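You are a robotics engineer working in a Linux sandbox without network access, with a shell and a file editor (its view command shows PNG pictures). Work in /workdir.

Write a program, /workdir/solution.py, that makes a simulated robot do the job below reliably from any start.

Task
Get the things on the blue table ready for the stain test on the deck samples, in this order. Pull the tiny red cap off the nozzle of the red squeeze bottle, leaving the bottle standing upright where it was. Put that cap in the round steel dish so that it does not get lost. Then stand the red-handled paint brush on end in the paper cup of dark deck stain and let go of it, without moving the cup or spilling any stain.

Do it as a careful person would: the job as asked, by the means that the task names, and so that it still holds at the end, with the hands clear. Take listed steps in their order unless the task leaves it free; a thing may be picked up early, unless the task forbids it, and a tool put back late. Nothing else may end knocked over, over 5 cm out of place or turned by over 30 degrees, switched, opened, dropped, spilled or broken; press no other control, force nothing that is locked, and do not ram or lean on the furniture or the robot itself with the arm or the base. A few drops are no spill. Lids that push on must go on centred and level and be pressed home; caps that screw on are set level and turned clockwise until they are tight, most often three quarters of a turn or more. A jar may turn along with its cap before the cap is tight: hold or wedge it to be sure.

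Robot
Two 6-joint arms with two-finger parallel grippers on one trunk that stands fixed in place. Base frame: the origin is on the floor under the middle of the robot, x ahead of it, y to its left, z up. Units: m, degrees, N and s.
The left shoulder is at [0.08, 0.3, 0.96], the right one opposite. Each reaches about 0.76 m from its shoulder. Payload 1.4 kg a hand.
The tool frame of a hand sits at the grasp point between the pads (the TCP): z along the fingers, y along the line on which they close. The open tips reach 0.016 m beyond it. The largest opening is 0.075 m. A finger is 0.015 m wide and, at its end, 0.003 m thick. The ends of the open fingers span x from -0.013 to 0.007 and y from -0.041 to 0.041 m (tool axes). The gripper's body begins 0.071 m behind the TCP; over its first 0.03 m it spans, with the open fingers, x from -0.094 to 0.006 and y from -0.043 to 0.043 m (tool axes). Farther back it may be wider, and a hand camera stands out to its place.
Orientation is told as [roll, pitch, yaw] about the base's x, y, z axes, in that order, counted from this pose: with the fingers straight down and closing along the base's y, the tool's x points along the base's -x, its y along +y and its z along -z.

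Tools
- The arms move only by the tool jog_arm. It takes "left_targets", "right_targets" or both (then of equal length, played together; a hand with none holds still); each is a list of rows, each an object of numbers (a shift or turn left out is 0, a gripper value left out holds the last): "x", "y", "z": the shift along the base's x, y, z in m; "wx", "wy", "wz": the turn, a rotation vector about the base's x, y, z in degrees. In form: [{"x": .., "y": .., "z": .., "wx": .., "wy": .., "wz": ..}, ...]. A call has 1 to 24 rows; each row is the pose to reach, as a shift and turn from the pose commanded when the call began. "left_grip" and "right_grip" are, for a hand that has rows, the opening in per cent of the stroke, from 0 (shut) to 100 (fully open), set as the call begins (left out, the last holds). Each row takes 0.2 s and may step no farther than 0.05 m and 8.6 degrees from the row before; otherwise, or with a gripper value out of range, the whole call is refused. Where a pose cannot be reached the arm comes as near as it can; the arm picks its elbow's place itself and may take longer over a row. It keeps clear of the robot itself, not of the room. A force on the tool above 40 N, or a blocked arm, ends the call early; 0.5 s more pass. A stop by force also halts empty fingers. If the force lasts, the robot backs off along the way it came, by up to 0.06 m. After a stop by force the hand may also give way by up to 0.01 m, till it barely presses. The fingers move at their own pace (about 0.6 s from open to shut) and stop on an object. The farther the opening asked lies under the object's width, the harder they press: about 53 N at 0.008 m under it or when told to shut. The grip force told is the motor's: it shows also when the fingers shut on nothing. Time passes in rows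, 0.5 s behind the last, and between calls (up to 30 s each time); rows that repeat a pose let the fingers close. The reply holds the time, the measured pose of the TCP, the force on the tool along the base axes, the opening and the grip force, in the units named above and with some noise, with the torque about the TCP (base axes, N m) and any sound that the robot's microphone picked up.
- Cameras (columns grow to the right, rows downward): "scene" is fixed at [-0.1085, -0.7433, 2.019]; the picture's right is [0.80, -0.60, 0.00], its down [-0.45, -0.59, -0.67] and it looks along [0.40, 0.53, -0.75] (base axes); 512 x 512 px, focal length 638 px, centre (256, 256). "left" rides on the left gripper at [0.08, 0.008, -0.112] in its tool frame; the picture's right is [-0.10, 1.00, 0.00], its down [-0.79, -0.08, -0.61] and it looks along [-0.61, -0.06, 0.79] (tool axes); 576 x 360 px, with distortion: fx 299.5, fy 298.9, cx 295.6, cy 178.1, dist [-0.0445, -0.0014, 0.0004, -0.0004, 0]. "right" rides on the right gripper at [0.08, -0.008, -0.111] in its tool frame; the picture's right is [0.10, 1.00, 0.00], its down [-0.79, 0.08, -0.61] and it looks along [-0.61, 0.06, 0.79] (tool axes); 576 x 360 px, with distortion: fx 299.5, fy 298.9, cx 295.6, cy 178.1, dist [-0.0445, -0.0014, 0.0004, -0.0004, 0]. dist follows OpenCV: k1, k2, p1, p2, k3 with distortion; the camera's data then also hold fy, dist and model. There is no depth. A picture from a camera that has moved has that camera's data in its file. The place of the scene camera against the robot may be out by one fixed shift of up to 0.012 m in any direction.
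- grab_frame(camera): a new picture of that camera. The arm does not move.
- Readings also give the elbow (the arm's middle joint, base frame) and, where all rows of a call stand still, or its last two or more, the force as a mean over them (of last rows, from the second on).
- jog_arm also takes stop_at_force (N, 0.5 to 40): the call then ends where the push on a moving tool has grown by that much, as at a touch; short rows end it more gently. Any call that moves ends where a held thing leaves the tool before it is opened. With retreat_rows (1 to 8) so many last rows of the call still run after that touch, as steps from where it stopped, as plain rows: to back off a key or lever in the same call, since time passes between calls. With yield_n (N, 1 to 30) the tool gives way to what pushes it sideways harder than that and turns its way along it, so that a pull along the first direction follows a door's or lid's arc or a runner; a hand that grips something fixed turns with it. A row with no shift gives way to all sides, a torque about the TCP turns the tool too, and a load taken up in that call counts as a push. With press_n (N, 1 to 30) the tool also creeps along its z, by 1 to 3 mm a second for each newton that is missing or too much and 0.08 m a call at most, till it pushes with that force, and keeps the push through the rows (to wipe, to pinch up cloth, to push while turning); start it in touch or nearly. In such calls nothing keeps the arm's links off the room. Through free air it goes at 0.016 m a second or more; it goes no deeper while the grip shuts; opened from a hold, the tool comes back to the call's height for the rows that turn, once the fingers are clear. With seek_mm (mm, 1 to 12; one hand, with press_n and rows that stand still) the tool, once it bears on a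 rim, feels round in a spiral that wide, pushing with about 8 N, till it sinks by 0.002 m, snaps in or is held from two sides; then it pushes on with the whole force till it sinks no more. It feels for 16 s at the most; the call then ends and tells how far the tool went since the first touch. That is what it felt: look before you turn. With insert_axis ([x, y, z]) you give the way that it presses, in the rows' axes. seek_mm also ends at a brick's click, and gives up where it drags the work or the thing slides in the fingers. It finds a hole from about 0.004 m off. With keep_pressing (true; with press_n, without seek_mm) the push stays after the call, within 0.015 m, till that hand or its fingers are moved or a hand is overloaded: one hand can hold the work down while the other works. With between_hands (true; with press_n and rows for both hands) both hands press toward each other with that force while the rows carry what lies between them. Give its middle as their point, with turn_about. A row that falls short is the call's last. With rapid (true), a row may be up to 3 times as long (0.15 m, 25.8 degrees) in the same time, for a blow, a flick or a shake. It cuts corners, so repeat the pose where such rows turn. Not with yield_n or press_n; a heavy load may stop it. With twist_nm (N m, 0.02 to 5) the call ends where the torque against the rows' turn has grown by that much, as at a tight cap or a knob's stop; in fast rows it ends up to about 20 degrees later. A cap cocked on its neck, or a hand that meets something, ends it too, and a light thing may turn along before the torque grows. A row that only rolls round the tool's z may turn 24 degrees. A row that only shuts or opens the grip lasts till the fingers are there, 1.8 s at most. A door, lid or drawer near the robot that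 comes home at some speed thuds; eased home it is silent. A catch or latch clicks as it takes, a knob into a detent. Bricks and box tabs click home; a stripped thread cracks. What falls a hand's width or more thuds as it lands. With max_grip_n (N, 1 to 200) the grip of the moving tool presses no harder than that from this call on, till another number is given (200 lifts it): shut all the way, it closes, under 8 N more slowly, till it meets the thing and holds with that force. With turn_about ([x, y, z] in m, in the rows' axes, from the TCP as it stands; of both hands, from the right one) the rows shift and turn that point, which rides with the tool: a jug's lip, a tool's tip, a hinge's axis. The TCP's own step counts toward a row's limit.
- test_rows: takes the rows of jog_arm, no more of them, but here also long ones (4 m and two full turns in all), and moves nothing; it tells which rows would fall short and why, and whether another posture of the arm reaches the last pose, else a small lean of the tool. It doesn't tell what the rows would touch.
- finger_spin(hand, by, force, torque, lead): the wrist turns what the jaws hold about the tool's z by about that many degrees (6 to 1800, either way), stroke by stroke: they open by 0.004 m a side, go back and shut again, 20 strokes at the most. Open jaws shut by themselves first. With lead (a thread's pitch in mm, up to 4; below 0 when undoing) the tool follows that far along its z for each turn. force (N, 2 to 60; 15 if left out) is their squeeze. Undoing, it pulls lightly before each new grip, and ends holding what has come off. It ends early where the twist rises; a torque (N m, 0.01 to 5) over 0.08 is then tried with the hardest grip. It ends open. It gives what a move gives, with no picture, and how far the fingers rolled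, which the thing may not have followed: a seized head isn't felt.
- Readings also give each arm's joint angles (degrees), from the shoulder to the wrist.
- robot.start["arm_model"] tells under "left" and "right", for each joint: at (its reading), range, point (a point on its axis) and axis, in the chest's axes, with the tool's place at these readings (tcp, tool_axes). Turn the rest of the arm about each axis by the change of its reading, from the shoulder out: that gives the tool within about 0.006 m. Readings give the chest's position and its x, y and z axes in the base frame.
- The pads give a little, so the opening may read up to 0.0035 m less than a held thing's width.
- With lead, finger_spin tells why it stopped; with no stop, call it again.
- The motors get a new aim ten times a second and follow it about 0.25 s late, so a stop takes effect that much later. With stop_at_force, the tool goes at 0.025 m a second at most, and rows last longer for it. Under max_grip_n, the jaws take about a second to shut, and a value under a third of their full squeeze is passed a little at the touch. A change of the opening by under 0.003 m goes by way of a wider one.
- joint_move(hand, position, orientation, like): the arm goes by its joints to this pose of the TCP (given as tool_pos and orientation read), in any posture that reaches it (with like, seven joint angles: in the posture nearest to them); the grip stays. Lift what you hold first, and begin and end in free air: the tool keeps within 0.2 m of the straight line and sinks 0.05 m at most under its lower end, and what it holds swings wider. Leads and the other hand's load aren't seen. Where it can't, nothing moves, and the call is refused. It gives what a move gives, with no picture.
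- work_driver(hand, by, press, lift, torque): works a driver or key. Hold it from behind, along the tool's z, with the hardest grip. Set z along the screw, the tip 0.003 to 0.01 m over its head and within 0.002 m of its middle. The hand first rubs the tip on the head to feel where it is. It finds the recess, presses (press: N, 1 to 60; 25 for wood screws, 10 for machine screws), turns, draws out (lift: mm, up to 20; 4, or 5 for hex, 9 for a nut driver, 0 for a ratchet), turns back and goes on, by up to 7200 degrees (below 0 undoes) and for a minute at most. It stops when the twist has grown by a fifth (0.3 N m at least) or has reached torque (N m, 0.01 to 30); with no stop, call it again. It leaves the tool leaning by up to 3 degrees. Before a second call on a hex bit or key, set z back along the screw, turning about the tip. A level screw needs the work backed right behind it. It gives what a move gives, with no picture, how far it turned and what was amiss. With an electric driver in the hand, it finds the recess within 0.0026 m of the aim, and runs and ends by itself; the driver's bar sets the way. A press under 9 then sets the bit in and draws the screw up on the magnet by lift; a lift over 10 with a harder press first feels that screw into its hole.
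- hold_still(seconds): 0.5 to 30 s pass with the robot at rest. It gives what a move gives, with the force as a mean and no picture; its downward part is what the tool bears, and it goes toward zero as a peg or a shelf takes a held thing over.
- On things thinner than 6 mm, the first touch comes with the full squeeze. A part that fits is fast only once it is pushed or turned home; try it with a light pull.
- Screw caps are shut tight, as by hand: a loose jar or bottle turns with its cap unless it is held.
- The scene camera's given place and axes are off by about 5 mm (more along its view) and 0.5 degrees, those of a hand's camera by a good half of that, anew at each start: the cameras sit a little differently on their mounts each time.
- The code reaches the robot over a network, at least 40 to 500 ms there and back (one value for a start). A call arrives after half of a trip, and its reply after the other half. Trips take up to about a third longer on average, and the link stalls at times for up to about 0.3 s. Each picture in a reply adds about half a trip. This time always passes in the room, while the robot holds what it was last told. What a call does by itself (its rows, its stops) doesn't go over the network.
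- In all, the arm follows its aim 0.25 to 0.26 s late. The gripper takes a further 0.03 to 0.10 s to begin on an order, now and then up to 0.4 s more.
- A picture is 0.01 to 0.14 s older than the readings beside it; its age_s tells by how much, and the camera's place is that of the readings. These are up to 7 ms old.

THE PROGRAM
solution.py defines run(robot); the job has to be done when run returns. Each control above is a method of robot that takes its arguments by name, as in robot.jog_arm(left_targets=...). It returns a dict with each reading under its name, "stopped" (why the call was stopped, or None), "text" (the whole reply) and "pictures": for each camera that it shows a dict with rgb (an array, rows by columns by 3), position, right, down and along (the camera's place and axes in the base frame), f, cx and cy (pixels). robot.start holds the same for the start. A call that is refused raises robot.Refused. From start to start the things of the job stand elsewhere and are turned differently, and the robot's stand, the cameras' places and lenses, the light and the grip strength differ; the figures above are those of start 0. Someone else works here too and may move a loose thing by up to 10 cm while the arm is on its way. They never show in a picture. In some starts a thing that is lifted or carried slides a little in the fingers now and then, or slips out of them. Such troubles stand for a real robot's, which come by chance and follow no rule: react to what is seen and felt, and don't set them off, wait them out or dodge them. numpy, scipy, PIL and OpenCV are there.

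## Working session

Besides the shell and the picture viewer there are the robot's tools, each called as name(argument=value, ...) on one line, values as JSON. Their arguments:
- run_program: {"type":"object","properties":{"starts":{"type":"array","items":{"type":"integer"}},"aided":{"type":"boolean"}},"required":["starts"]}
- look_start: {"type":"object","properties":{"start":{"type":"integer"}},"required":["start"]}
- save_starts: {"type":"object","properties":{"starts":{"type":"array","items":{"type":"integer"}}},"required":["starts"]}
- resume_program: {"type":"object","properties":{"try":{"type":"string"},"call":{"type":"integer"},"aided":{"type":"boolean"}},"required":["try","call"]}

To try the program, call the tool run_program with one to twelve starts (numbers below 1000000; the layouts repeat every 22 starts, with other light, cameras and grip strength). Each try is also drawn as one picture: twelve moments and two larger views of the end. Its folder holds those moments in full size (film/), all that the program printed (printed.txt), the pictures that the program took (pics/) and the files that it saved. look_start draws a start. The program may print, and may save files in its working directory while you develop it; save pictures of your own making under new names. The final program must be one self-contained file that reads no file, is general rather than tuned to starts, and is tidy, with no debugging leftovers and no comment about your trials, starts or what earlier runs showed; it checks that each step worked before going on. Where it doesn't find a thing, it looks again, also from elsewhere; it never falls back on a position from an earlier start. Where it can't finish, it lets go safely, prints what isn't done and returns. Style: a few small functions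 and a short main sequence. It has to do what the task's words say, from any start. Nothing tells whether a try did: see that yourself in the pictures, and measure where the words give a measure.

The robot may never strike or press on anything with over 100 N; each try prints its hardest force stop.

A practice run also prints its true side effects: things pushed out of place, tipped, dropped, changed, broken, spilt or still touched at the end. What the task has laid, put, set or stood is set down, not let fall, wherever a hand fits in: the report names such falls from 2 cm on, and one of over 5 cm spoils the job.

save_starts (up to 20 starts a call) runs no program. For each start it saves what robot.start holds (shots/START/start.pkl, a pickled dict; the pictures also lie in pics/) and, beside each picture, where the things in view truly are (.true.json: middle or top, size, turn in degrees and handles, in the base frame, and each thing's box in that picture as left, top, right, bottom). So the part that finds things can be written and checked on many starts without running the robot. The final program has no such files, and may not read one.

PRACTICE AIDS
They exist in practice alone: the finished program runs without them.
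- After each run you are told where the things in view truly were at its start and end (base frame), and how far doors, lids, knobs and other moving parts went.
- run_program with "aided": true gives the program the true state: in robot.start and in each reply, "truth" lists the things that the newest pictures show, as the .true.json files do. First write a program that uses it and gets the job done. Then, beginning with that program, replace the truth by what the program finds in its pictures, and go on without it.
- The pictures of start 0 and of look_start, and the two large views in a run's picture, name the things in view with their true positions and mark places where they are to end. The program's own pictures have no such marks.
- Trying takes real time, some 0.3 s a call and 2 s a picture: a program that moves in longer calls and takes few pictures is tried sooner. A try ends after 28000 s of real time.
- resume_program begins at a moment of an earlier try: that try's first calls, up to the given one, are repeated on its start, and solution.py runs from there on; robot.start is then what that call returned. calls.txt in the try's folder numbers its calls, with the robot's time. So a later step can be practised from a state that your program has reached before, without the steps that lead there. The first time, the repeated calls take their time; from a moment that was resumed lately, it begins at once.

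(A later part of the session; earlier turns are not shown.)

View /workdir/dev/s.jpg

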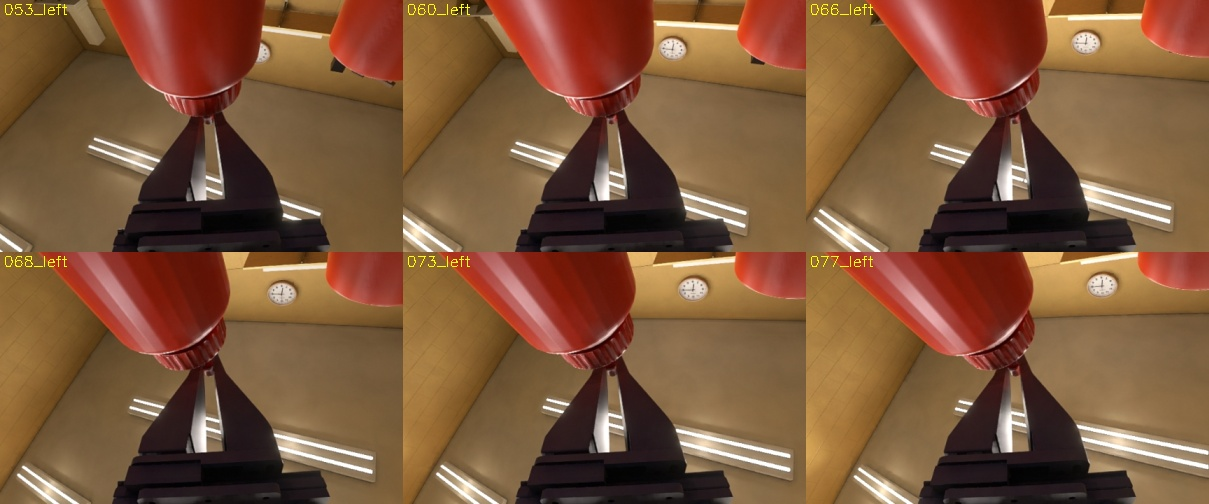

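```bash
cd /workdir; ls; ls src dev runs; wc -l src/*; cat dev/build.sh; cat src/a_geom.py src/b_shapes.py src/c_vision.py
```

```text
__pycache__
dev
pics
runs
shots
solution.py
src
start0
dev:
build.sh
cam.py
debug.py
e1.py
e2.py
e3.py
e4.py
e5.py
e6.py
e7.py
ed.py
exp_lib.py
hand.pkl
kin.py
load.py
ls.py
m0.jpg
m1.jpg
m2.jpg
m3.jpg
m4.jpg
mk.sh
s.jpg
s.png
sheet.py
steps.py
t1.py
t10.py
t11.py
t12.py
t13.py
t2.py
t3.py
t4.py
t5.py
t6.py
t7.py
t8.py
t9.py
tplan.py

runs:
003_start11
004_start1
005_start1
006_start0
006_start7
006_start8
007_start1
008_start1
009_start1
009_start3
010_start3
011_start3
012_start44
012_start46
012_start50
012_start52
013_start44
014_start44
015_start44
016_start44

src:
a_geom.py
b_shapes.py
c_vision.py
d_robot.py
e_bench.py
f_plans.py
g_steps.py
   65 src/a_geom.py
   64 src/b_shapes.py
  232 src/c_vision.py
  187 src/d_robot.py
  148 src/e_bench.py
  126 src/f_plans.py
  190 src/g_steps.py
 1012 total
cd /workdir; cat src/*.py > solution.py; [ "$1" = final ] || cat dev/debug.py >> solution.py; python3 -m py_compile solution.py; wc -l solution.py
"""Uncap the squeeze bottle, put the cap in the dish, stand the brush in the cup of stain.

The arms' readings are off by several degrees, so every grasp and every placement is steered by
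fitting the outlines of the known things to the camera pictures. Poses are 4x4 matrices.
"""
import itertools

import cv2
import numpy as np
from numpy.linalg import inv, norm
from scipy.optimize import least_squares

TABLE = 0.9
X, Y, Z = np.eye(3)
DEG = np.pi / 180


class Trouble(Exception):
    """A step did not go as planned."""


# ---------------------------------------------------------------- geometry

def turn(vector):
    return cv2.Rodrigues(np.asarray(vector, float))[0]


def turn_vector(R):
    return cv2.Rodrigues(np.ascontiguousarray(R))[0].ravel()


def pose(p=(0, 0, 0), R=np.eye(3)):
    T = np.eye(4)
    T[:3, :3], T[:3, 3] = R, p
    return T


def apply(T, points):
    return np.asarray(points) @ T[:3, :3].T + T[:3, 3]


def nudge(T, shift=(0, 0, 0), rotation=(0, 0, 0), about=None):
    """T turned about a point (its own origin by default) and shifted, both in base axes."""
    about = T[:3, 3] if about is None else about
    R = turn(rotation)
    return pose(about + R @ (T[:3, 3] - about) + shift, R @ T[:3, :3])


def unit(v):
    return v / np.maximum(norm(v, axis=-1, keepdims=True), 1e-9)


def place(T):
    return T[:3, 3]


def heading(v):
    return np.arctan2(v[1], v[0])


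def aim(yaw, pitch):
    """Tool axes with the fingers raised from straight down by pitch, toward the heading yaw."""
    return turn(yaw * Z) @ turn(-pitch * Y) @ np.diag([-1.0, 1, -1])


# ---------------------------------------------------------------- the things

class Shape:
    """Rings of points stacked along z (m), the colour of each stretch, and a ring where the colour changes."""

    def __init__(self, rings, colours, seam=None):
        fine, self.colours = [rings[0]], []
        for low, high, colour in zip(rings, rings[1:], colours):
            steps = int(abs(high[0, 2] - low[0, 2]) / 0.008) + 1
            fine += list(np.linspace(low, high, steps + 1)[1:])
            self.colours += [colour] * steps
        self.rings = np.array(fine)
        self.middle = self.rings.mean((0, 1))
        self.radius, self.height = self.rings[..., 1].max(), self.rings[..., 2].max()
        self.seam = seam and self.colours.index(seam)


def oval_shape(rows, squareness=2, seam=None):
    """Rows of z, half width (y) and half thickness (x) in mm, and the colour from there on."""
    angle = np.arange(40) * np.pi / 20
    c, s = (np.sign(v) * np.abs(v) ** (2 / squareness) for v in (np.cos(angle), np.sin(angle)))
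    rings = [np.stack([thick * c, wide * s, z + 0 * c], -1) / 1000 for z, wide, thick, _ in rows]
    return Shape(rings, [row[3] for row in rows], seam)


def round_shape(profile, colour):
    return oval_shape([(z, r, r, colour) for z, r in profile])


def finger_shape(side):
    sections = [(16, 5.8, -7, 2.8), (-15.4, 9, -28.9, 5.7), (-45, 9, -47.8, 18)]
    rings = [np.array([[low, 0, z], [high, 0, z], [low, side * thick, z], [high, side * 2.8, z]]) / 1000
             for z, low, high, thick in sections]
    return Shape(rings, ["dull"] * 2)


FINGERS = {side: finger_shape(side) for side in (-1, 1)}
BOTTLE_PROFILE = [(0, 24.5), (4, 28.5), (162, 28.5), (165.6, 28.1), (171, 23.8), (174, 20), (174.1, 21.5),
                  (188.5, 21.3), (189.5, 20.7), (189.6, 7.2), (213.1, 2.4)]
CAP_PROFILE = [(0, 4.3), (1.9, 4.3), (2, 4), (11.4, 3.2)]
BOTTLE = round_shape(BOTTLE_PROFILE, "red")
CAPPED_BOTTLE = round_shape(BOTTLE_PROFILE + [(213.2 + z, r) for z, r in CAP_PROFILE], "red")
CAP = round_shape(CAP_PROFILE, "red")
DISH = round_shape([(39.6, 75), (41.6, 75)], "warm")
CUP = round_shape([(0, 30.5), (107.5, 43.3), (108.5, 45.2), (111.5, 45.2)], "warm")
HEAD_PROFILE = [(0, 25, 5, "dark"), (5, 26.5, 7.5, "dark"), (58, 26, 9, "warm")]
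HANDLE_PROFILE = [(z, wide, thick, "red") for z, wide, thick in [
    (92.6, 25.9, 8), (93, 23, 6.6), (105, 21.3, 6), (112, 19, 6), (124, 13.4, 5.8), (132, 10.6, 5.4), (142, 9.5, 5.3),
    (154, 10.7, 5.4), (180, 14.6, 6.1), (192, 15, 6), (207, 13.5, 5.8), (214, 11.6, 5.4), (219, 7.2, 4.1),
    (222, 1.4, 1.7)]]
BRUSH = oval_shape(HEAD_PROFILE + HANDLE_PROFILE, 3, seam="red")
HANDLE = oval_shape(HANDLE_PROFILE, 3)


def standing(xy):
    return pose([xy[0], xy[1], TABLE])


def lying(xy, yaw):
    """Pose of the brush flat on the table, its middle at xy and its bristles toward yaw."""
    R = turn(yaw * Z) @ turn(-90 * DEG * Y)
    return pose(np.array([xy[0], xy[1], TABLE + 0.008]) - 0.111 * R[:, 2], R)


# ---------------------------------------------------------------- seeing

def ramp(values, low, high):
    return np.clip((values - low) / (high - low), 0, 1)


class Part:
    """Something whose pose has an error for the fits to find; spread is how large that may be."""

    def __init__(self, spread):
        self.error, self.spread = np.zeros(6), np.array(spread, float)

    def corrected(self, T):
        return nudge(T, self.error[:3], self.error[3:])


class View(Part):
    """An undistorted picture with its colour maps, taken by an eye (the scene camera or an arm)."""

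    def __init__(self, picture, eye=None):
        super().__init__([0.0007] * 3 + [0.1 * DEG] * 3)
        self.eye = eye
        self.T = pose(picture["position"], np.array([picture[k] for k in ("right", "down", "along")]).T)
        self.f = np.array([picture["f"], picture.get("fy", picture["f"])])
        self.centre = np.array([picture["cx"], picture["cy"]])
        self.rgb = np.asarray(picture["rgb"], np.float32)
        if "dist" in picture:
            K = np.array([[self.f[0], 0, self.centre[0]], [0, self.f[1], self.centre[1]], [0, 0, 1]])
            self.rgb = cv2.undistort(self.rgb, K, np.array(picture["dist"], float))
        self.size = np.array(self.rgb.shape[1::-1])
        self.clear = np.pad(np.ones(self.size[::-1] - 6, np.uint8), 3)
        smooth = cv2.GaussianBlur(self.rgb, (0, 0), 0.6)
        self.tone = np.sqrt(smooth / 255)
        r, g, b = smooth.transpose(2, 0, 1)
        red = ramp((r - g - np.abs(g - b)) / (r + 20), 0.1, 0.4)
        warm = ramp((r - b) / (r + b + 20), -0.25, 0) * (1 - red)
        self.maps = {"red": red, "warm": warm, "dark": warm * (1 - ramp(r, 110, 190)),
                     "dull": 1 - ramp(np.abs(r - b), 25, 70)}

    def camera(self):
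        return self.corrected(self.eye.camera(self))

    def project(self, points):
        """Pixels of points given in the camera's frame."""
        return points[..., :2] / np.maximum(points[..., 2:], 0.01) * self.f + self.centre

    def hide(self, points):
        """Leave out the part of the picture that these points (camera frame) enclose."""
        hull = cv2.convexHull(np.rint(self.project(points)).astype(np.int32))
        cv2.fillConvexPoly(self.clear, hull, 0)

    def shows(self, pixels):
        at = np.clip(np.rint(pixels), 0, self.size - 1).astype(int)
        return self.clear[at[..., 1], at[..., 0]] > 0

    def sample(self, colours, pixels):
        """For each row of pixels, how much they look like that row's colour."""
        values = np.zeros(pixels.shape[:-1])
        for colour in set(colours):
            rows = colours == colour
            values[rows] = lookup(self.maps[colour], pixels[rows])
        return values

    def edge(self, colours, inner, outer):
        """How much these pairs of pixels look like the inside and outside of a thing of that colour."""
        step = norm(lookup(self.tone, inner) - lookup(self.tone, outer), axis=-1)
        return self.sample(colours, inner) * (1 - 0.6 * self.sample(colours, outer)) * step / (step + 0.08) * 1.3


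def lookup(image, pixels):
    if not pixels.size:
        return np.zeros(pixels.shape[:-1] + image.shape[2:])
    return cv2.remap(image, pixels.astype(np.float32), None, cv2.INTER_LINEAR, borderMode=cv2.BORDER_REPLICATE)


def outline(view, shape, T):
    """Edge points (own frame), their outward normals, lengths and colours for a shape at T (camera frame)."""
    seen = apply(T, shape.rings)
    pixels = np.clip(view.project(seen), -3000, 3000).astype(np.float32)
    covered = np.zeros((1024, 1024), np.uint8)
    origin = np.maximum(pixels.min((0, 1)), -100) - 4
    zoom = 1000 / max((np.minimum(pixels.max((0, 1)), view.size + 100) - origin).max() + 4, 100)
    starts, ends, colours = [], [], []
    for i, colour in enumerate(shape.colours):
        if seen[i:i + 2, :, 2].min() > 0.03:
            flat = pixels[i:i + 2].reshape(-1, 2)
            hull = cv2.convexHull(flat, returnPoints=False).ravel()
            cv2.fillConvexPoly(covered, np.rint((flat[hull] - origin) * zoom).astype(np.int32), 1)
            corners = shape.rings[i:i + 2].reshape(-1, 3)[hull]
            starts += list(corners)
            ends += list(np.roll(corners, -1, 0))
            colours += [colour] * len(hull)
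    count = len(starts)
    if shape.seam:
        ring = seen[shape.seam]
        facing = (unit(ring - ring.mean(0)) * unit(ring)).sum(1) < -0.1
        corners = shape.rings[shape.seam]
        starts += list(np.roll(corners, -1, 0)[facing])
        ends += list(corners[facing])
        colours += [shape.colours[shape.seam]] * facing.sum()
    starts, ends = np.reshape(starts, (-1, 3)), np.reshape(ends, (-1, 3))
    points = (starts + ends) / 2
    along = view.project(apply(T, ends)) - view.project(apply(T, starts))
    normals = unit(along[:, ::-1] * [1, -1])
    at = np.clip(np.rint((view.project(apply(T, points)) - origin) * zoom + 2 * normals), 0, 1023).astype(int)
    keep = (covered[at[:, 1], at[:, 0]] == 0) | (np.arange(len(points)) >= count)
    return points[keep], normals[keep], norm(along, axis=1)[keep], np.array(colours)[keep]


def enough(lengths):
    """The length of outline (pixels) that has to be in view to tell a thing by."""
    return max(min(0.7 * lengths.sum(), 300), 1)


def match_edges(view, shape, T, reach):
    """Where the picture has the shape's edges: points, normals, found pixels, weights, share found."""
    points, normals, lengths, colours = outline(view, shape, T)
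    pixels, needed = view.project(apply(T, points)), enough(lengths)
    keep = view.shows(pixels + 4 * normals) & view.shows(pixels - 4 * normals)
    points, normals, lengths, colours, pixels = (a[keep] for a in (points, normals, lengths, colours, pixels))
    steps = np.arange(-reach - 2, reach + 2.1, 0.5)
    lines = pixels[:, None] + steps[:, None] * normals[:, None]
    drop = view.edge(colours, lines[:, :-8], lines[:, 8:])
    best = (drop * (1 - 0.4 * (steps[4:-4] / reach) ** 2)).argmax(1)
    rows = np.arange(len(points))
    window = best[:, None] + np.arange(9)
    rgb = lookup(view.rgb, lines[rows[:, None], window])
    slope = np.maximum((np.diff(rgb, axis=1) * (rgb[:, -1:] - rgb[:, :1])).sum(-1), 0) ** 2 + 1e-6
    offset = (slope * (steps[window[:, 1:]] - 0.25)).sum(1) / slope.sum(1)
    strength = ramp(drop[rows, best], 0.2, 0.5)
    share = (strength * lengths * (np.abs(offset) < 1.6)).sum() / max(lengths.sum(), needed)
    return points, normals, pixels + offset[:, None] * normals, np.sqrt(strength * np.minimum(lengths, 12) / 4), share


def scan(view, shape, T, shifts):
    """How well the shape's outline fits the picture at T moved by each of the shifts (camera frame)."""
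    points, normals, lengths, colours = outline(view, shape, T)
    near = (np.abs(view.project(apply(T, points)) - view.size / 2) < view.size / 2 + 30).all(1)
    needed, lengths = enough(lengths), lengths * near
    if lengths.sum() < 20:
        return np.zeros(len(shifts))
    picks = np.searchsorted(np.cumsum(lengths), (np.arange(70) + 0.5) / 70 * lengths.sum())
    seen = apply(T, points[picks])[:, None] + shifts
    pixels = view.project(seen)
    margin = normals[picks, None] * np.clip(0.004 * view.f[0] / np.maximum(seen[..., 2:], 0.01), 2, 10)
    visible = view.shows(pixels)
    edges = view.edge(colours[picks], pixels - margin, pixels + margin)
    return (edges * visible).sum(0) / np.maximum(visible.sum(0), 70 * needed / lengths.sum())


def search(view, shape, poses, spots):
    """The best of the poses, moved to the best of the spots, and its score."""
    to_camera = inv(view.camera())
    picks = np.linspace(0, len(shape.colours) - 1, 8).astype(int)
    best = 0, None
    for T in poses:
        axis = apply(T, shape.rings[picks].mean(1))
        pixels = view.project(apply(to_camera, axis[:, None] + spots))
        visible = view.shows(pixels)
        match = (view.sample(np.array(shape.colours)[picks], pixels) * visible).sum(0)
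        likely = spots[match > 0.55 * np.maximum(visible.sum(0), 1)]
        tiles = np.floor(likely[:, :2] / 0.06) @ [1, 100]
        for tile in set(tiles):
            group = likely[tiles == tile]
            middle = group.mean(0)
            scores = scan(view, shape, to_camera @ nudge(T, middle), (group - middle) @ to_camera[:3, :3].T)
            if scores.max() > best[0]:
                best = scores.max(), nudge(T, group[scores.argmax()])
    return best


def red_specks(view, height):
    """Places at that height where the view shows something red of the cap's size, with their areas."""
    _, _, stats, centres = cv2.connectedComponentsWithStats((view.maps["red"] > 0.4).astype(np.uint8) * view.clear)
    camera = view.camera()
    rays = np.c_[(centres - view.centre) / view.f, np.ones(len(centres))] @ camera[:3, :3].T
    depths = (height - camera[2, 3]) / np.minimum(rays[:, 2], -1e-6)
    areas = stats[:, 4] * depths ** 2 / view.f.prod() / norm(rays, axis=1)
    return (place(camera) + depths[:, None] * rays)[(areas > 30e-6) & (areas < 220e-6) & (stats[:, 4] > 5)]


def grid(*spans):
    """All combinations of the values from -half to half in the given steps, one (half, step) an axis."""
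    axes = [np.arange(-round(half / step), round(half / step) + 1) * step for half, step in spans]
    return np.array(list(itertools.product(*axes)))


def align(view, things, slack):
    """The things' poses in the camera's frame, swung together by up to slack pixels to suit the picture."""
    swings = grid((slack, 2), (slack, 2), (0, 1)) / view.f[0]
    poses = [inv(view.camera()) @ thing.pose() for thing in things]
    scores = sum(scan(view, thing.shape, T, np.cross(swings, apply(T, thing.shape.middle))) ** 2
                 for thing, T in zip(things, poses))
    swing = swings[(scores * (1 - 0.2 * (norm(swings, axis=1) * view.f[0] / slack) ** 2)).argmax()]
    return [pose(R=turn(swing)) @ T for T in poses]


def fit(views, things, parts, slack=12):
    """Change the errors of the parts, each within about its spread, till the things' outlines suit the views.

    Returns, for each view and thing, the share of the outline that the picture bears out.
    """
    before = np.array([part.error for part in parts])
    spread = np.array([part.spread for part in parts], float)
    pairs = list(itertools.product(views, things))

    def poses():
        return [A @ B for A, B in itertools.product([inv(v.camera()) for v in views], [t.pose() for t in things])]

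    def match(starts, reach):
        return [match_edges(view, thing.shape, T, reach) for (view, thing), T in zip(pairs, starts)]

    def misfit(x, matches, scale):
        change = np.zeros(spread.shape)
        change[spread > 0] = x
        for part, error in zip(parts, before + change * spread):
            part.error = error
        rows = [x]
        for (view, _), T, (points, normals, found, weights, _) in zip(pairs, poses(), matches):
            miss = ((view.project(apply(T, points)) - found) * normals).sum(1)
            rows.append(weights * np.sign(miss) * scale * np.sqrt(np.log1p((miss / scale) ** 2)))
        return np.concatenate(rows)

    x = np.zeros((spread > 0).sum())
    starts = [T for view in views for T in align(view, things, slack)]
    for reach in (8, 6, 4, 3, 2):
        x = least_squares(misfit, x, args=(match(starts, reach), reach / 3), method="lm", max_nfev=8 * len(x)).x
        misfit(x, [], 1)
        starts = poses()
    return np.reshape([m[4] for m in match(starts, 2)], (len(views), len(things)))
```

```bash
cd /workdir; cat src/d_robot.py src/e_bench.py
```

```text
# ---------------------------------------------------------------- the robot

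JOINTS = [0, 1, 3, 4, 5, 6]  # the third reading belongs to no joint
OPEN = 0.075
FINGER_COVER = [(0, 0.008, 0.008), (-0.008, -0.015, 0.018), (-0.02, -0.05, 0.03)]
FINGER_SPHERES = 2 * len(FINGER_COVER)
HAND_COVER = [(-0.044, 0, -0.11, 0.055), (-0.044, 0, -0.165, 0.05), (0.08, 0, -0.112, 0.026), (0.04, 0, -0.125, 0.02)]


class Thing(Part):
    """A shape at a pose, given in the base frame or, while an arm holds it, in that arm's tool frame."""

    def __init__(self, name, shape, T=None, holder=None):
        super().__init__([0] * 6)
        self.name, self.shape = name, shape
        self.put(T, holder)

    def put(self, T, holder=None):
        """Set the pose (base frame, or None if it is not known) and the arm that holds the thing."""
        self.T, self.holder, self.error = inv(holder.tool()) @ T if holder else T, holder, np.zeros(6)
        on_table = [0.01, 0.01, 0, 0, 0, 0.1 * (self.shape is BRUSH)]
        self.spread = [0.004] * 3 + [0.03, 0.1, 0.03] if holder else on_table

    def local(self):
        return self.corrected(self.T)

    def pose(self):
        return self.holder.tool() @ self.local() if self.holder else self.local()

    def middle(self):
        return apply(self.pose(), self.shape.middle)


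class SceneCamera(Part):
    def __init__(self, robot):
        super().__init__([0.007] * 3 + [0.5 * DEG] * 3)
        self.robot = robot

    def camera(self, view):
        return self.corrected(view.T)

    def look(self):
        return View(self.robot.grab_frame(camera="scene")["pictures"]["scene"], self)


class Arm(Part):
    """An arm with its camera. Its error is that of the joint readings; postures are true joint angles."""

    def __init__(self, robot, side):
        super().__init__([2 * DEG] * 6)
        self.robot, self.side, self.load = robot, side, None
        model, chest = robot.start["arm_model"][side], np.array(robot.start["chest position"])
        self.rest, self.limits = (np.array(model[key])[JOINTS] * DEG for key in ("at", "range"))
        self.pivots, self.axes = np.array(model["point"])[JOINTS] + chest, unit(np.array(model["axis"])[JOINTS])
        self.rest_tool = pose(model["tcp"] + chest, turn(turn_vector(np.array(model["tool_axes"], float).T)))
        self.read(robot.start)
        self.lens = inv(self.fk(self.angles)) @ View(robot.start["pictures"][side]).T
        self.mount, self.calibrated = Part([0.003] * 3 + [0.3 * DEG] * 3), False

    def frames(self, q):
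        T, frames = np.eye(4), []
        for pivot, axis, angle in zip(self.pivots, self.axes, q - self.rest):
            R = turn(axis * angle)
            T = T @ pose(pivot - R @ pivot, R)
            frames.append(T)
        return np.array(frames)

    def fk(self, q):
        return self.frames(q)[-1] @ self.rest_tool

    def joints(self, frames):
        """The joints' pivots and axes in the base frame."""
        pivots, axes = (np.einsum("nij,nj->ni", frames[:, :3, :3], v) for v in (self.pivots, self.axes))
        return pivots + frames[:, :3, 3], axes

    def ik(self, T, q=None, margin=0.0):
        """The posture near q that puts the tool at T with every joint that far from its stops, or None."""
        if q is None:
            q = np.array([self.swing(place(T)), 20 * DEG, 80 * DEG, 30 * DEG, 90 * DEG, 0])
        for _ in range(30):
            frames = self.frames(q)
            now = frames[-1] @ self.rest_tool
            miss = np.r_[place(T) - place(now), 0.2 * turn_vector(T[:3, :3] @ now[:3, :3].T)]
            if norm(miss) < 5e-5:
                return q
            pivots, axes = self.joints(frames)
            J = np.r_[np.cross(axes, place(now) - pivots).T, 0.2 * axes.T]
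            step = J.T @ np.linalg.solve(J @ J.T + 3e-5 * np.eye(6), miss)
            q = np.clip(q + step * min(1, 0.5 / np.abs(step).max()), *(self.limits + [margin, -margin]).T)
        return None

    def bearing(self, point):
        return heading(point - self.pivots[0])

    def swing(self, point):
        """The angle of the first joint that points the arm at a point."""
        return self.bearing(point) * self.axes[0, 2]

    def read(self, reply):
        roll, pitch, yaw = np.array(reply[self.side + "_orientation"]) * DEG
        T = pose(reply[self.side + "_tool_pos"], turn(yaw * Z) @ turn(pitch * Y) @ turn(roll * X) @ aim(0, 0))
        rough = np.array(reply[self.side + "_joint angles"])[JOINTS] * DEG
        fine = self.ik(T, rough, -1)
        self.angles, self.width = rough if fine is None else fine, float(reply[self.side + "_grip_width"])

    def posture(self):
        return self.angles + self.error

    def tool(self):
        return self.fk(self.posture())

    def camera(self, view):
        return self.fk(view.angles + self.error) @ self.mount.corrected(self.lens)

    def fingers(self):
        return [Thing("finger", FINGERS[side], self.tool() @ pose(side * self.width / 2 * Y), self) for side in FINGERS]

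    def look(self, hide_fingers=True):
        view = View(self.robot.grab_frame(camera=self.side)["pictures"][self.side], self)
        angles = self.ik(view.T @ inv(self.lens), self.angles, -1)
        view.angles = self.angles = self.angles if angles is None else angles
        view.clear[275:] = 0
        for finger in self.fingers() * hide_fingers:
            view.hide(apply(inv(self.mount.corrected(self.lens)) @ finger.T, finger.shape.rings.reshape(-1, 3)))
        return view

    def calibrate(self):
        """Find how the camera sits on the hand from the fingers; this needs a light ground behind them."""
        if not self.calibrated:
            view, fingers = self.look(hide_fingers=False), self.fingers()
            self.mount.error = np.zeros(6)
            self.calibrated = fit([view], fingers, [self.mount], 24).min() > 0.55

    def spheres(self, q=None, loaded=True):
        """Spheres (x, y, z, radius) that cover the fingers, the hand, its load and the forearm in posture q."""
        frames = self.frames(self.posture() if q is None else q)
        tool, (pivots, _) = frames[-1] @ self.rest_tool, self.joints(frames)
        hand = [(x, side * self.width / 2, z, r) for side in (-1, 1) for x, z, r in FINGER_COVER] + HAND_COVER
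        if loaded and self.load and self.load.shape is BRUSH:
            hand += [(*point, 0.012) for point in apply(self.load.local(), grid((0, 1), (0.016, 0.016), (0.04, 0.04)) + 0.052 * Z)]
        hand = np.array(hand)
        return np.r_[np.c_[apply(tool, hand[:, :3]), hand[:, 3]], np.c_[np.linspace(*pivots[2:4], 5), [0.045] * 5]]

    def jog(self, poses, **options):
        """Send the tool through poses (as the readings give them) from where it reads to be."""
        base = self.fk(self.angles)
        for first in range(0, len(poses), 24):
            batch = poses[first:first + 24]
            steps = [np.r_[place(T) - place(base), turn_vector(T[:3, :3] @ base[:3, :3].T) / DEG] for T in batch]
            rows = [dict(zip(("x", "y", "z", "wx", "wy", "wz"), step.tolist())) for step in steps]
            reply = self.robot.jog_arm(**{self.side + "_targets": rows}, **options)
            self.read(reply)
            base = batch[-1]
            if self.load and (self.width < 0.004 or "left the tool" in (reply["stopped"] or "")):
                lost, self.load = self.load, None
                lost.put(None)
                raise Trouble(f"the {lost.name} slipped out of the fingers")
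            if reply["stopped"]:
                raise Trouble(f"the {self.side} arm was stopped: {reply['stopped']}")

    def follow(self, postures, pace=0.04):
        """Go through the postures by the joints, by about pace metres a row."""
        poses = []
        for a, b in zip([self.posture()] + postures, postures):
            fine = [self.fk(q - self.error) for q in np.linspace(a, b, 9)]
            length = max(max(norm(place(B) - place(A)), 0.3 * norm(turn_vector(B[:3, :3] @ A[:3, :3].T)))
                         for A, B in zip(fine, fine[1:])) * 8
            poses += [self.fk(q - self.error) for q in np.linspace(a, b, int(length / pace) + 2)[1:]]
        self.jog(poses)

    def move(self, T, pace=0.015, within=1.0):
        """Go straight to T; the arm stops short on its friction, so go on till it is within that distance."""
        for _ in range(4):
            now, postures = self.tool(), [self.posture()]
            shift, rotation = place(T) - place(now), turn_vector(T[:3, :3] @ now[:3, :3].T)
            for share in np.linspace(0, 1, int(norm(shift) / 0.04) + 2)[1:]:
                postures.append(self.ik(nudge(now, share * shift, share * rotation), postures[-1], -3 * DEG))
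                if postures[-1] is None:
                    raise Trouble(f"the {self.side} arm does not reach")
            self.follow(postures[1:], pace)
            if norm(place(T) - place(self.tool())) < within:
                return

    def grip(self, width, **options):
        self.jog([self.fk(self.angles)] * 4, **{self.side + "_grip": 100 * width / OPEN}, **options)


# ---------------------------------------------------------------- the bench

SEEN = 0.55  # the share of an outline that shows a thing to be there
SPOTS = grid((0.33, 0.006), (0.55, 0.006), (0, 1)) + [0.58, -0.08, 0]
UP, PARK = np.array([[0, -25, 80, 70, 90, 0], [-40, -40, 90, 60, 90, 0]]) * DEG
LOOKOUTS = np.array([[30, -10, 76, 84, 90, 0], [5, -25, 88, 82, 90, 0], [45, -25, 88, 82, 90, 0]]) * DEG
MARGIN = 6 * DEG


def raised(q, angle):
    """The posture with the whole arm swung up about the shoulder."""
    return q - [0, angle, 0, 0, 0, 0]


class Bench:
    """The things on the table, the eyes that find them and the arms that move among them."""

    def __init__(self, robot):
        self.scene, self.arms = SceneCamera(robot), [Arm(robot, "left"), Arm(robot, "right")]
        self.bottle, self.dish = Thing("bottle", CAPPED_BOTTLE), Thing("dish", DISH)
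        self.cup, self.brush, self.cap = Thing("cup", CUP), Thing("brush", BRUSH), Thing("cap", CAP)
        self.things = [self.bottle, self.dish, self.cup, self.brush]

    def other(self, arm):
        return self.arms[arm is self.arms[0]]

    def known(self):
        return [thing for thing in self.things if thing.T is not None and not thing.holder]

    def find(self, thing, views, within=np.inf):
        """Search the views for a thing, within a distance of its last place. Returns whether it was found."""
        poses, spots = [standing((0, 0))], SPOTS
        if thing.holder:
            tool, T = thing.holder.tool(), thing.pose()
            poses = [nudge(T, rotation=swing * DEG * tool[:3, 1], about=place(tool)) for swing in range(-60, 61, 3)]
            spots = grid((0.008, 0.004), (0.008, 0.004), (0.03, 0.005))
        elif thing is self.brush:
            poses = [lying((0, 0), yaw * DEG) for yaw in range(0, 360, 10)]
        if thing.T is not None and not thing.holder:
            spots = SPOTS[norm((SPOTS - thing.middle())[:, :2], axis=1) < within]
        for view in views:
            score, T = search(view, thing.shape, poses, spots)
            if score > (0.45 if thing in (self.dish, self.brush) else 0.72):
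                trial = Thing(thing.name, thing.shape, T, thing.holder)
                if fit([view], [trial], [trial], 4) > SEEN:
                    thing.put(trial.pose(), thing.holder)
                    return True
        return False

    def locate(self, thing, views, arm=None):
        """Fit a thing and an arm's error to new views, searching them if need be. Returns whether they show it."""
        parts = [thing, arm] if arm else [thing]
        for search_again in (True, False):
            before = [part.error for part in parts]
            shares = fit(views, [thing], parts).ravel()
            if (shares[:2].max() if thing.holder else shares[0]) > SEEN:
                return True
            for part, error in zip(parts, before):
                part.error = error
            if not (search_again and self.find(thing, views, 0.13)):
                return False

    def watch(self, thing, arm):
        """Measure a thing with an arm's camera and the scene camera; it has to be about where it was."""
        was, views = thing.middle(), [arm.look(), self.scene.look()]
        if not self.locate(thing, views, arm):
            raise Trouble(f"the {thing.name} is not where the {arm.side} hand looks for it")
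        if norm(thing.middle() - was) > 0.025:
            raise Trouble(f"the {thing.name} has been moved")
        return views

    def refresh(self):
        """Notice things that have been moved; returns those that the scene camera does not show."""
        views = [self.scene.look()]
        return [thing for thing in self.known() if not self.locate(thing, views)]

    def look_around(self):
        """Views of the table from the scene camera and from the free hands."""
        views = [self.scene.look()]
        for arm in self.arms:
            if not arm.load:
                for q in LOOKOUTS:
                    self.travel(arm, q)
                    arm.calibrate()
                    views.append(arm.look())
                self.travel(arm, PARK)
        return views

    def survey(self):
        """Find the things, and with them the errors of the arms and the cameras."""
        for arm in self.arms:
            arm.follow([UP, PARK])
        views = self.look_around()
        for thing in self.things:
            self.find(thing, views[:1])
        fit(views, self.known(), [self.scene, *self.arms, *self.known(), *views[1:]], 36)
        for arm in self.arms:
            arm.spread = [0.4 * DEG] * 6
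        for thing in self.things:
            if thing.T is None:
                self.find(thing, views[1:])

    def require(self, thing):
        """Make sure that a thing's place is known, looking from the hands if the scene camera does not show it."""
        if thing in self.refresh() or thing.T is None:
            if not self.find(thing, self.look_around()):
                raise Trouble(f"the {thing.name} was not found")

    def gaps(self, centres, radii, ignore=()):
        """The room between each sphere and the things that stand on the table."""
        gaps = np.ones(len(centres))
        for thing in (self.bottle, self.dish, self.cup):
            if thing not in ignore and thing.T is not None:
                away = centres - place(thing.pose())
                out, over = norm(away[:, :2], axis=1) - thing.shape.radius, away[:, 2] - thing.shape.height
                gaps = np.minimum(gaps, np.hypot(np.maximum(out, 0), np.maximum(over, 0)) - radii)
        return gaps

    def room(self, arm, postures, ignore=(), at_work=False):
        """The least room that the arm has to the things, the other arm and the table in these postures.

        At work, the fingers may touch the table and the load is left out.
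        """
        if any(q is None for q in postures):
            return -1
        spheres, others = np.array([arm.spheres(q, not at_work) for q in postures]), self.other(arm).spheres()
        above = (spheres[..., 2] - spheres[..., 3] - TABLE)[:, FINGER_SPHERES * at_work:]
        spheres = spheres.reshape(-1, 4)
        between = norm(spheres[:, None, :3] - others[:, :3], axis=-1) - spheres[:, 3:] - others[:, 3]
        return min(self.gaps(spheres[:, :3], spheres[:, 3], ignore).min(), between.min() - 0.02, above.min())

    def travel(self, arm, goal, pace=0.04):
        """Go to a posture by the lowest route that keeps clear of everything."""
        start = arm.posture()
        wanted = min(0.04, self.room(arm, [start, goal]) - 0.004)
        routes = []
        for first, last in sorted(itertools.product(np.arange(0, 60, 12) * DEG, repeat=2), key=sum):
            route = [raised(start, first), raised(goal, last), goal]
            way = np.concatenate([np.linspace(a, b, 14) for a, b in zip([start] + route, route)])
            routes.append((self.room(arm, way), route))
            if routes[-1][0] > wanted:
                break
        room, route = max(routes, key=lambda option: option[0])
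        if room < min(0.005, wanted):
            raise Trouble(f"the {arm.side} arm has no clear way")
        arm.follow(route, pace)
```

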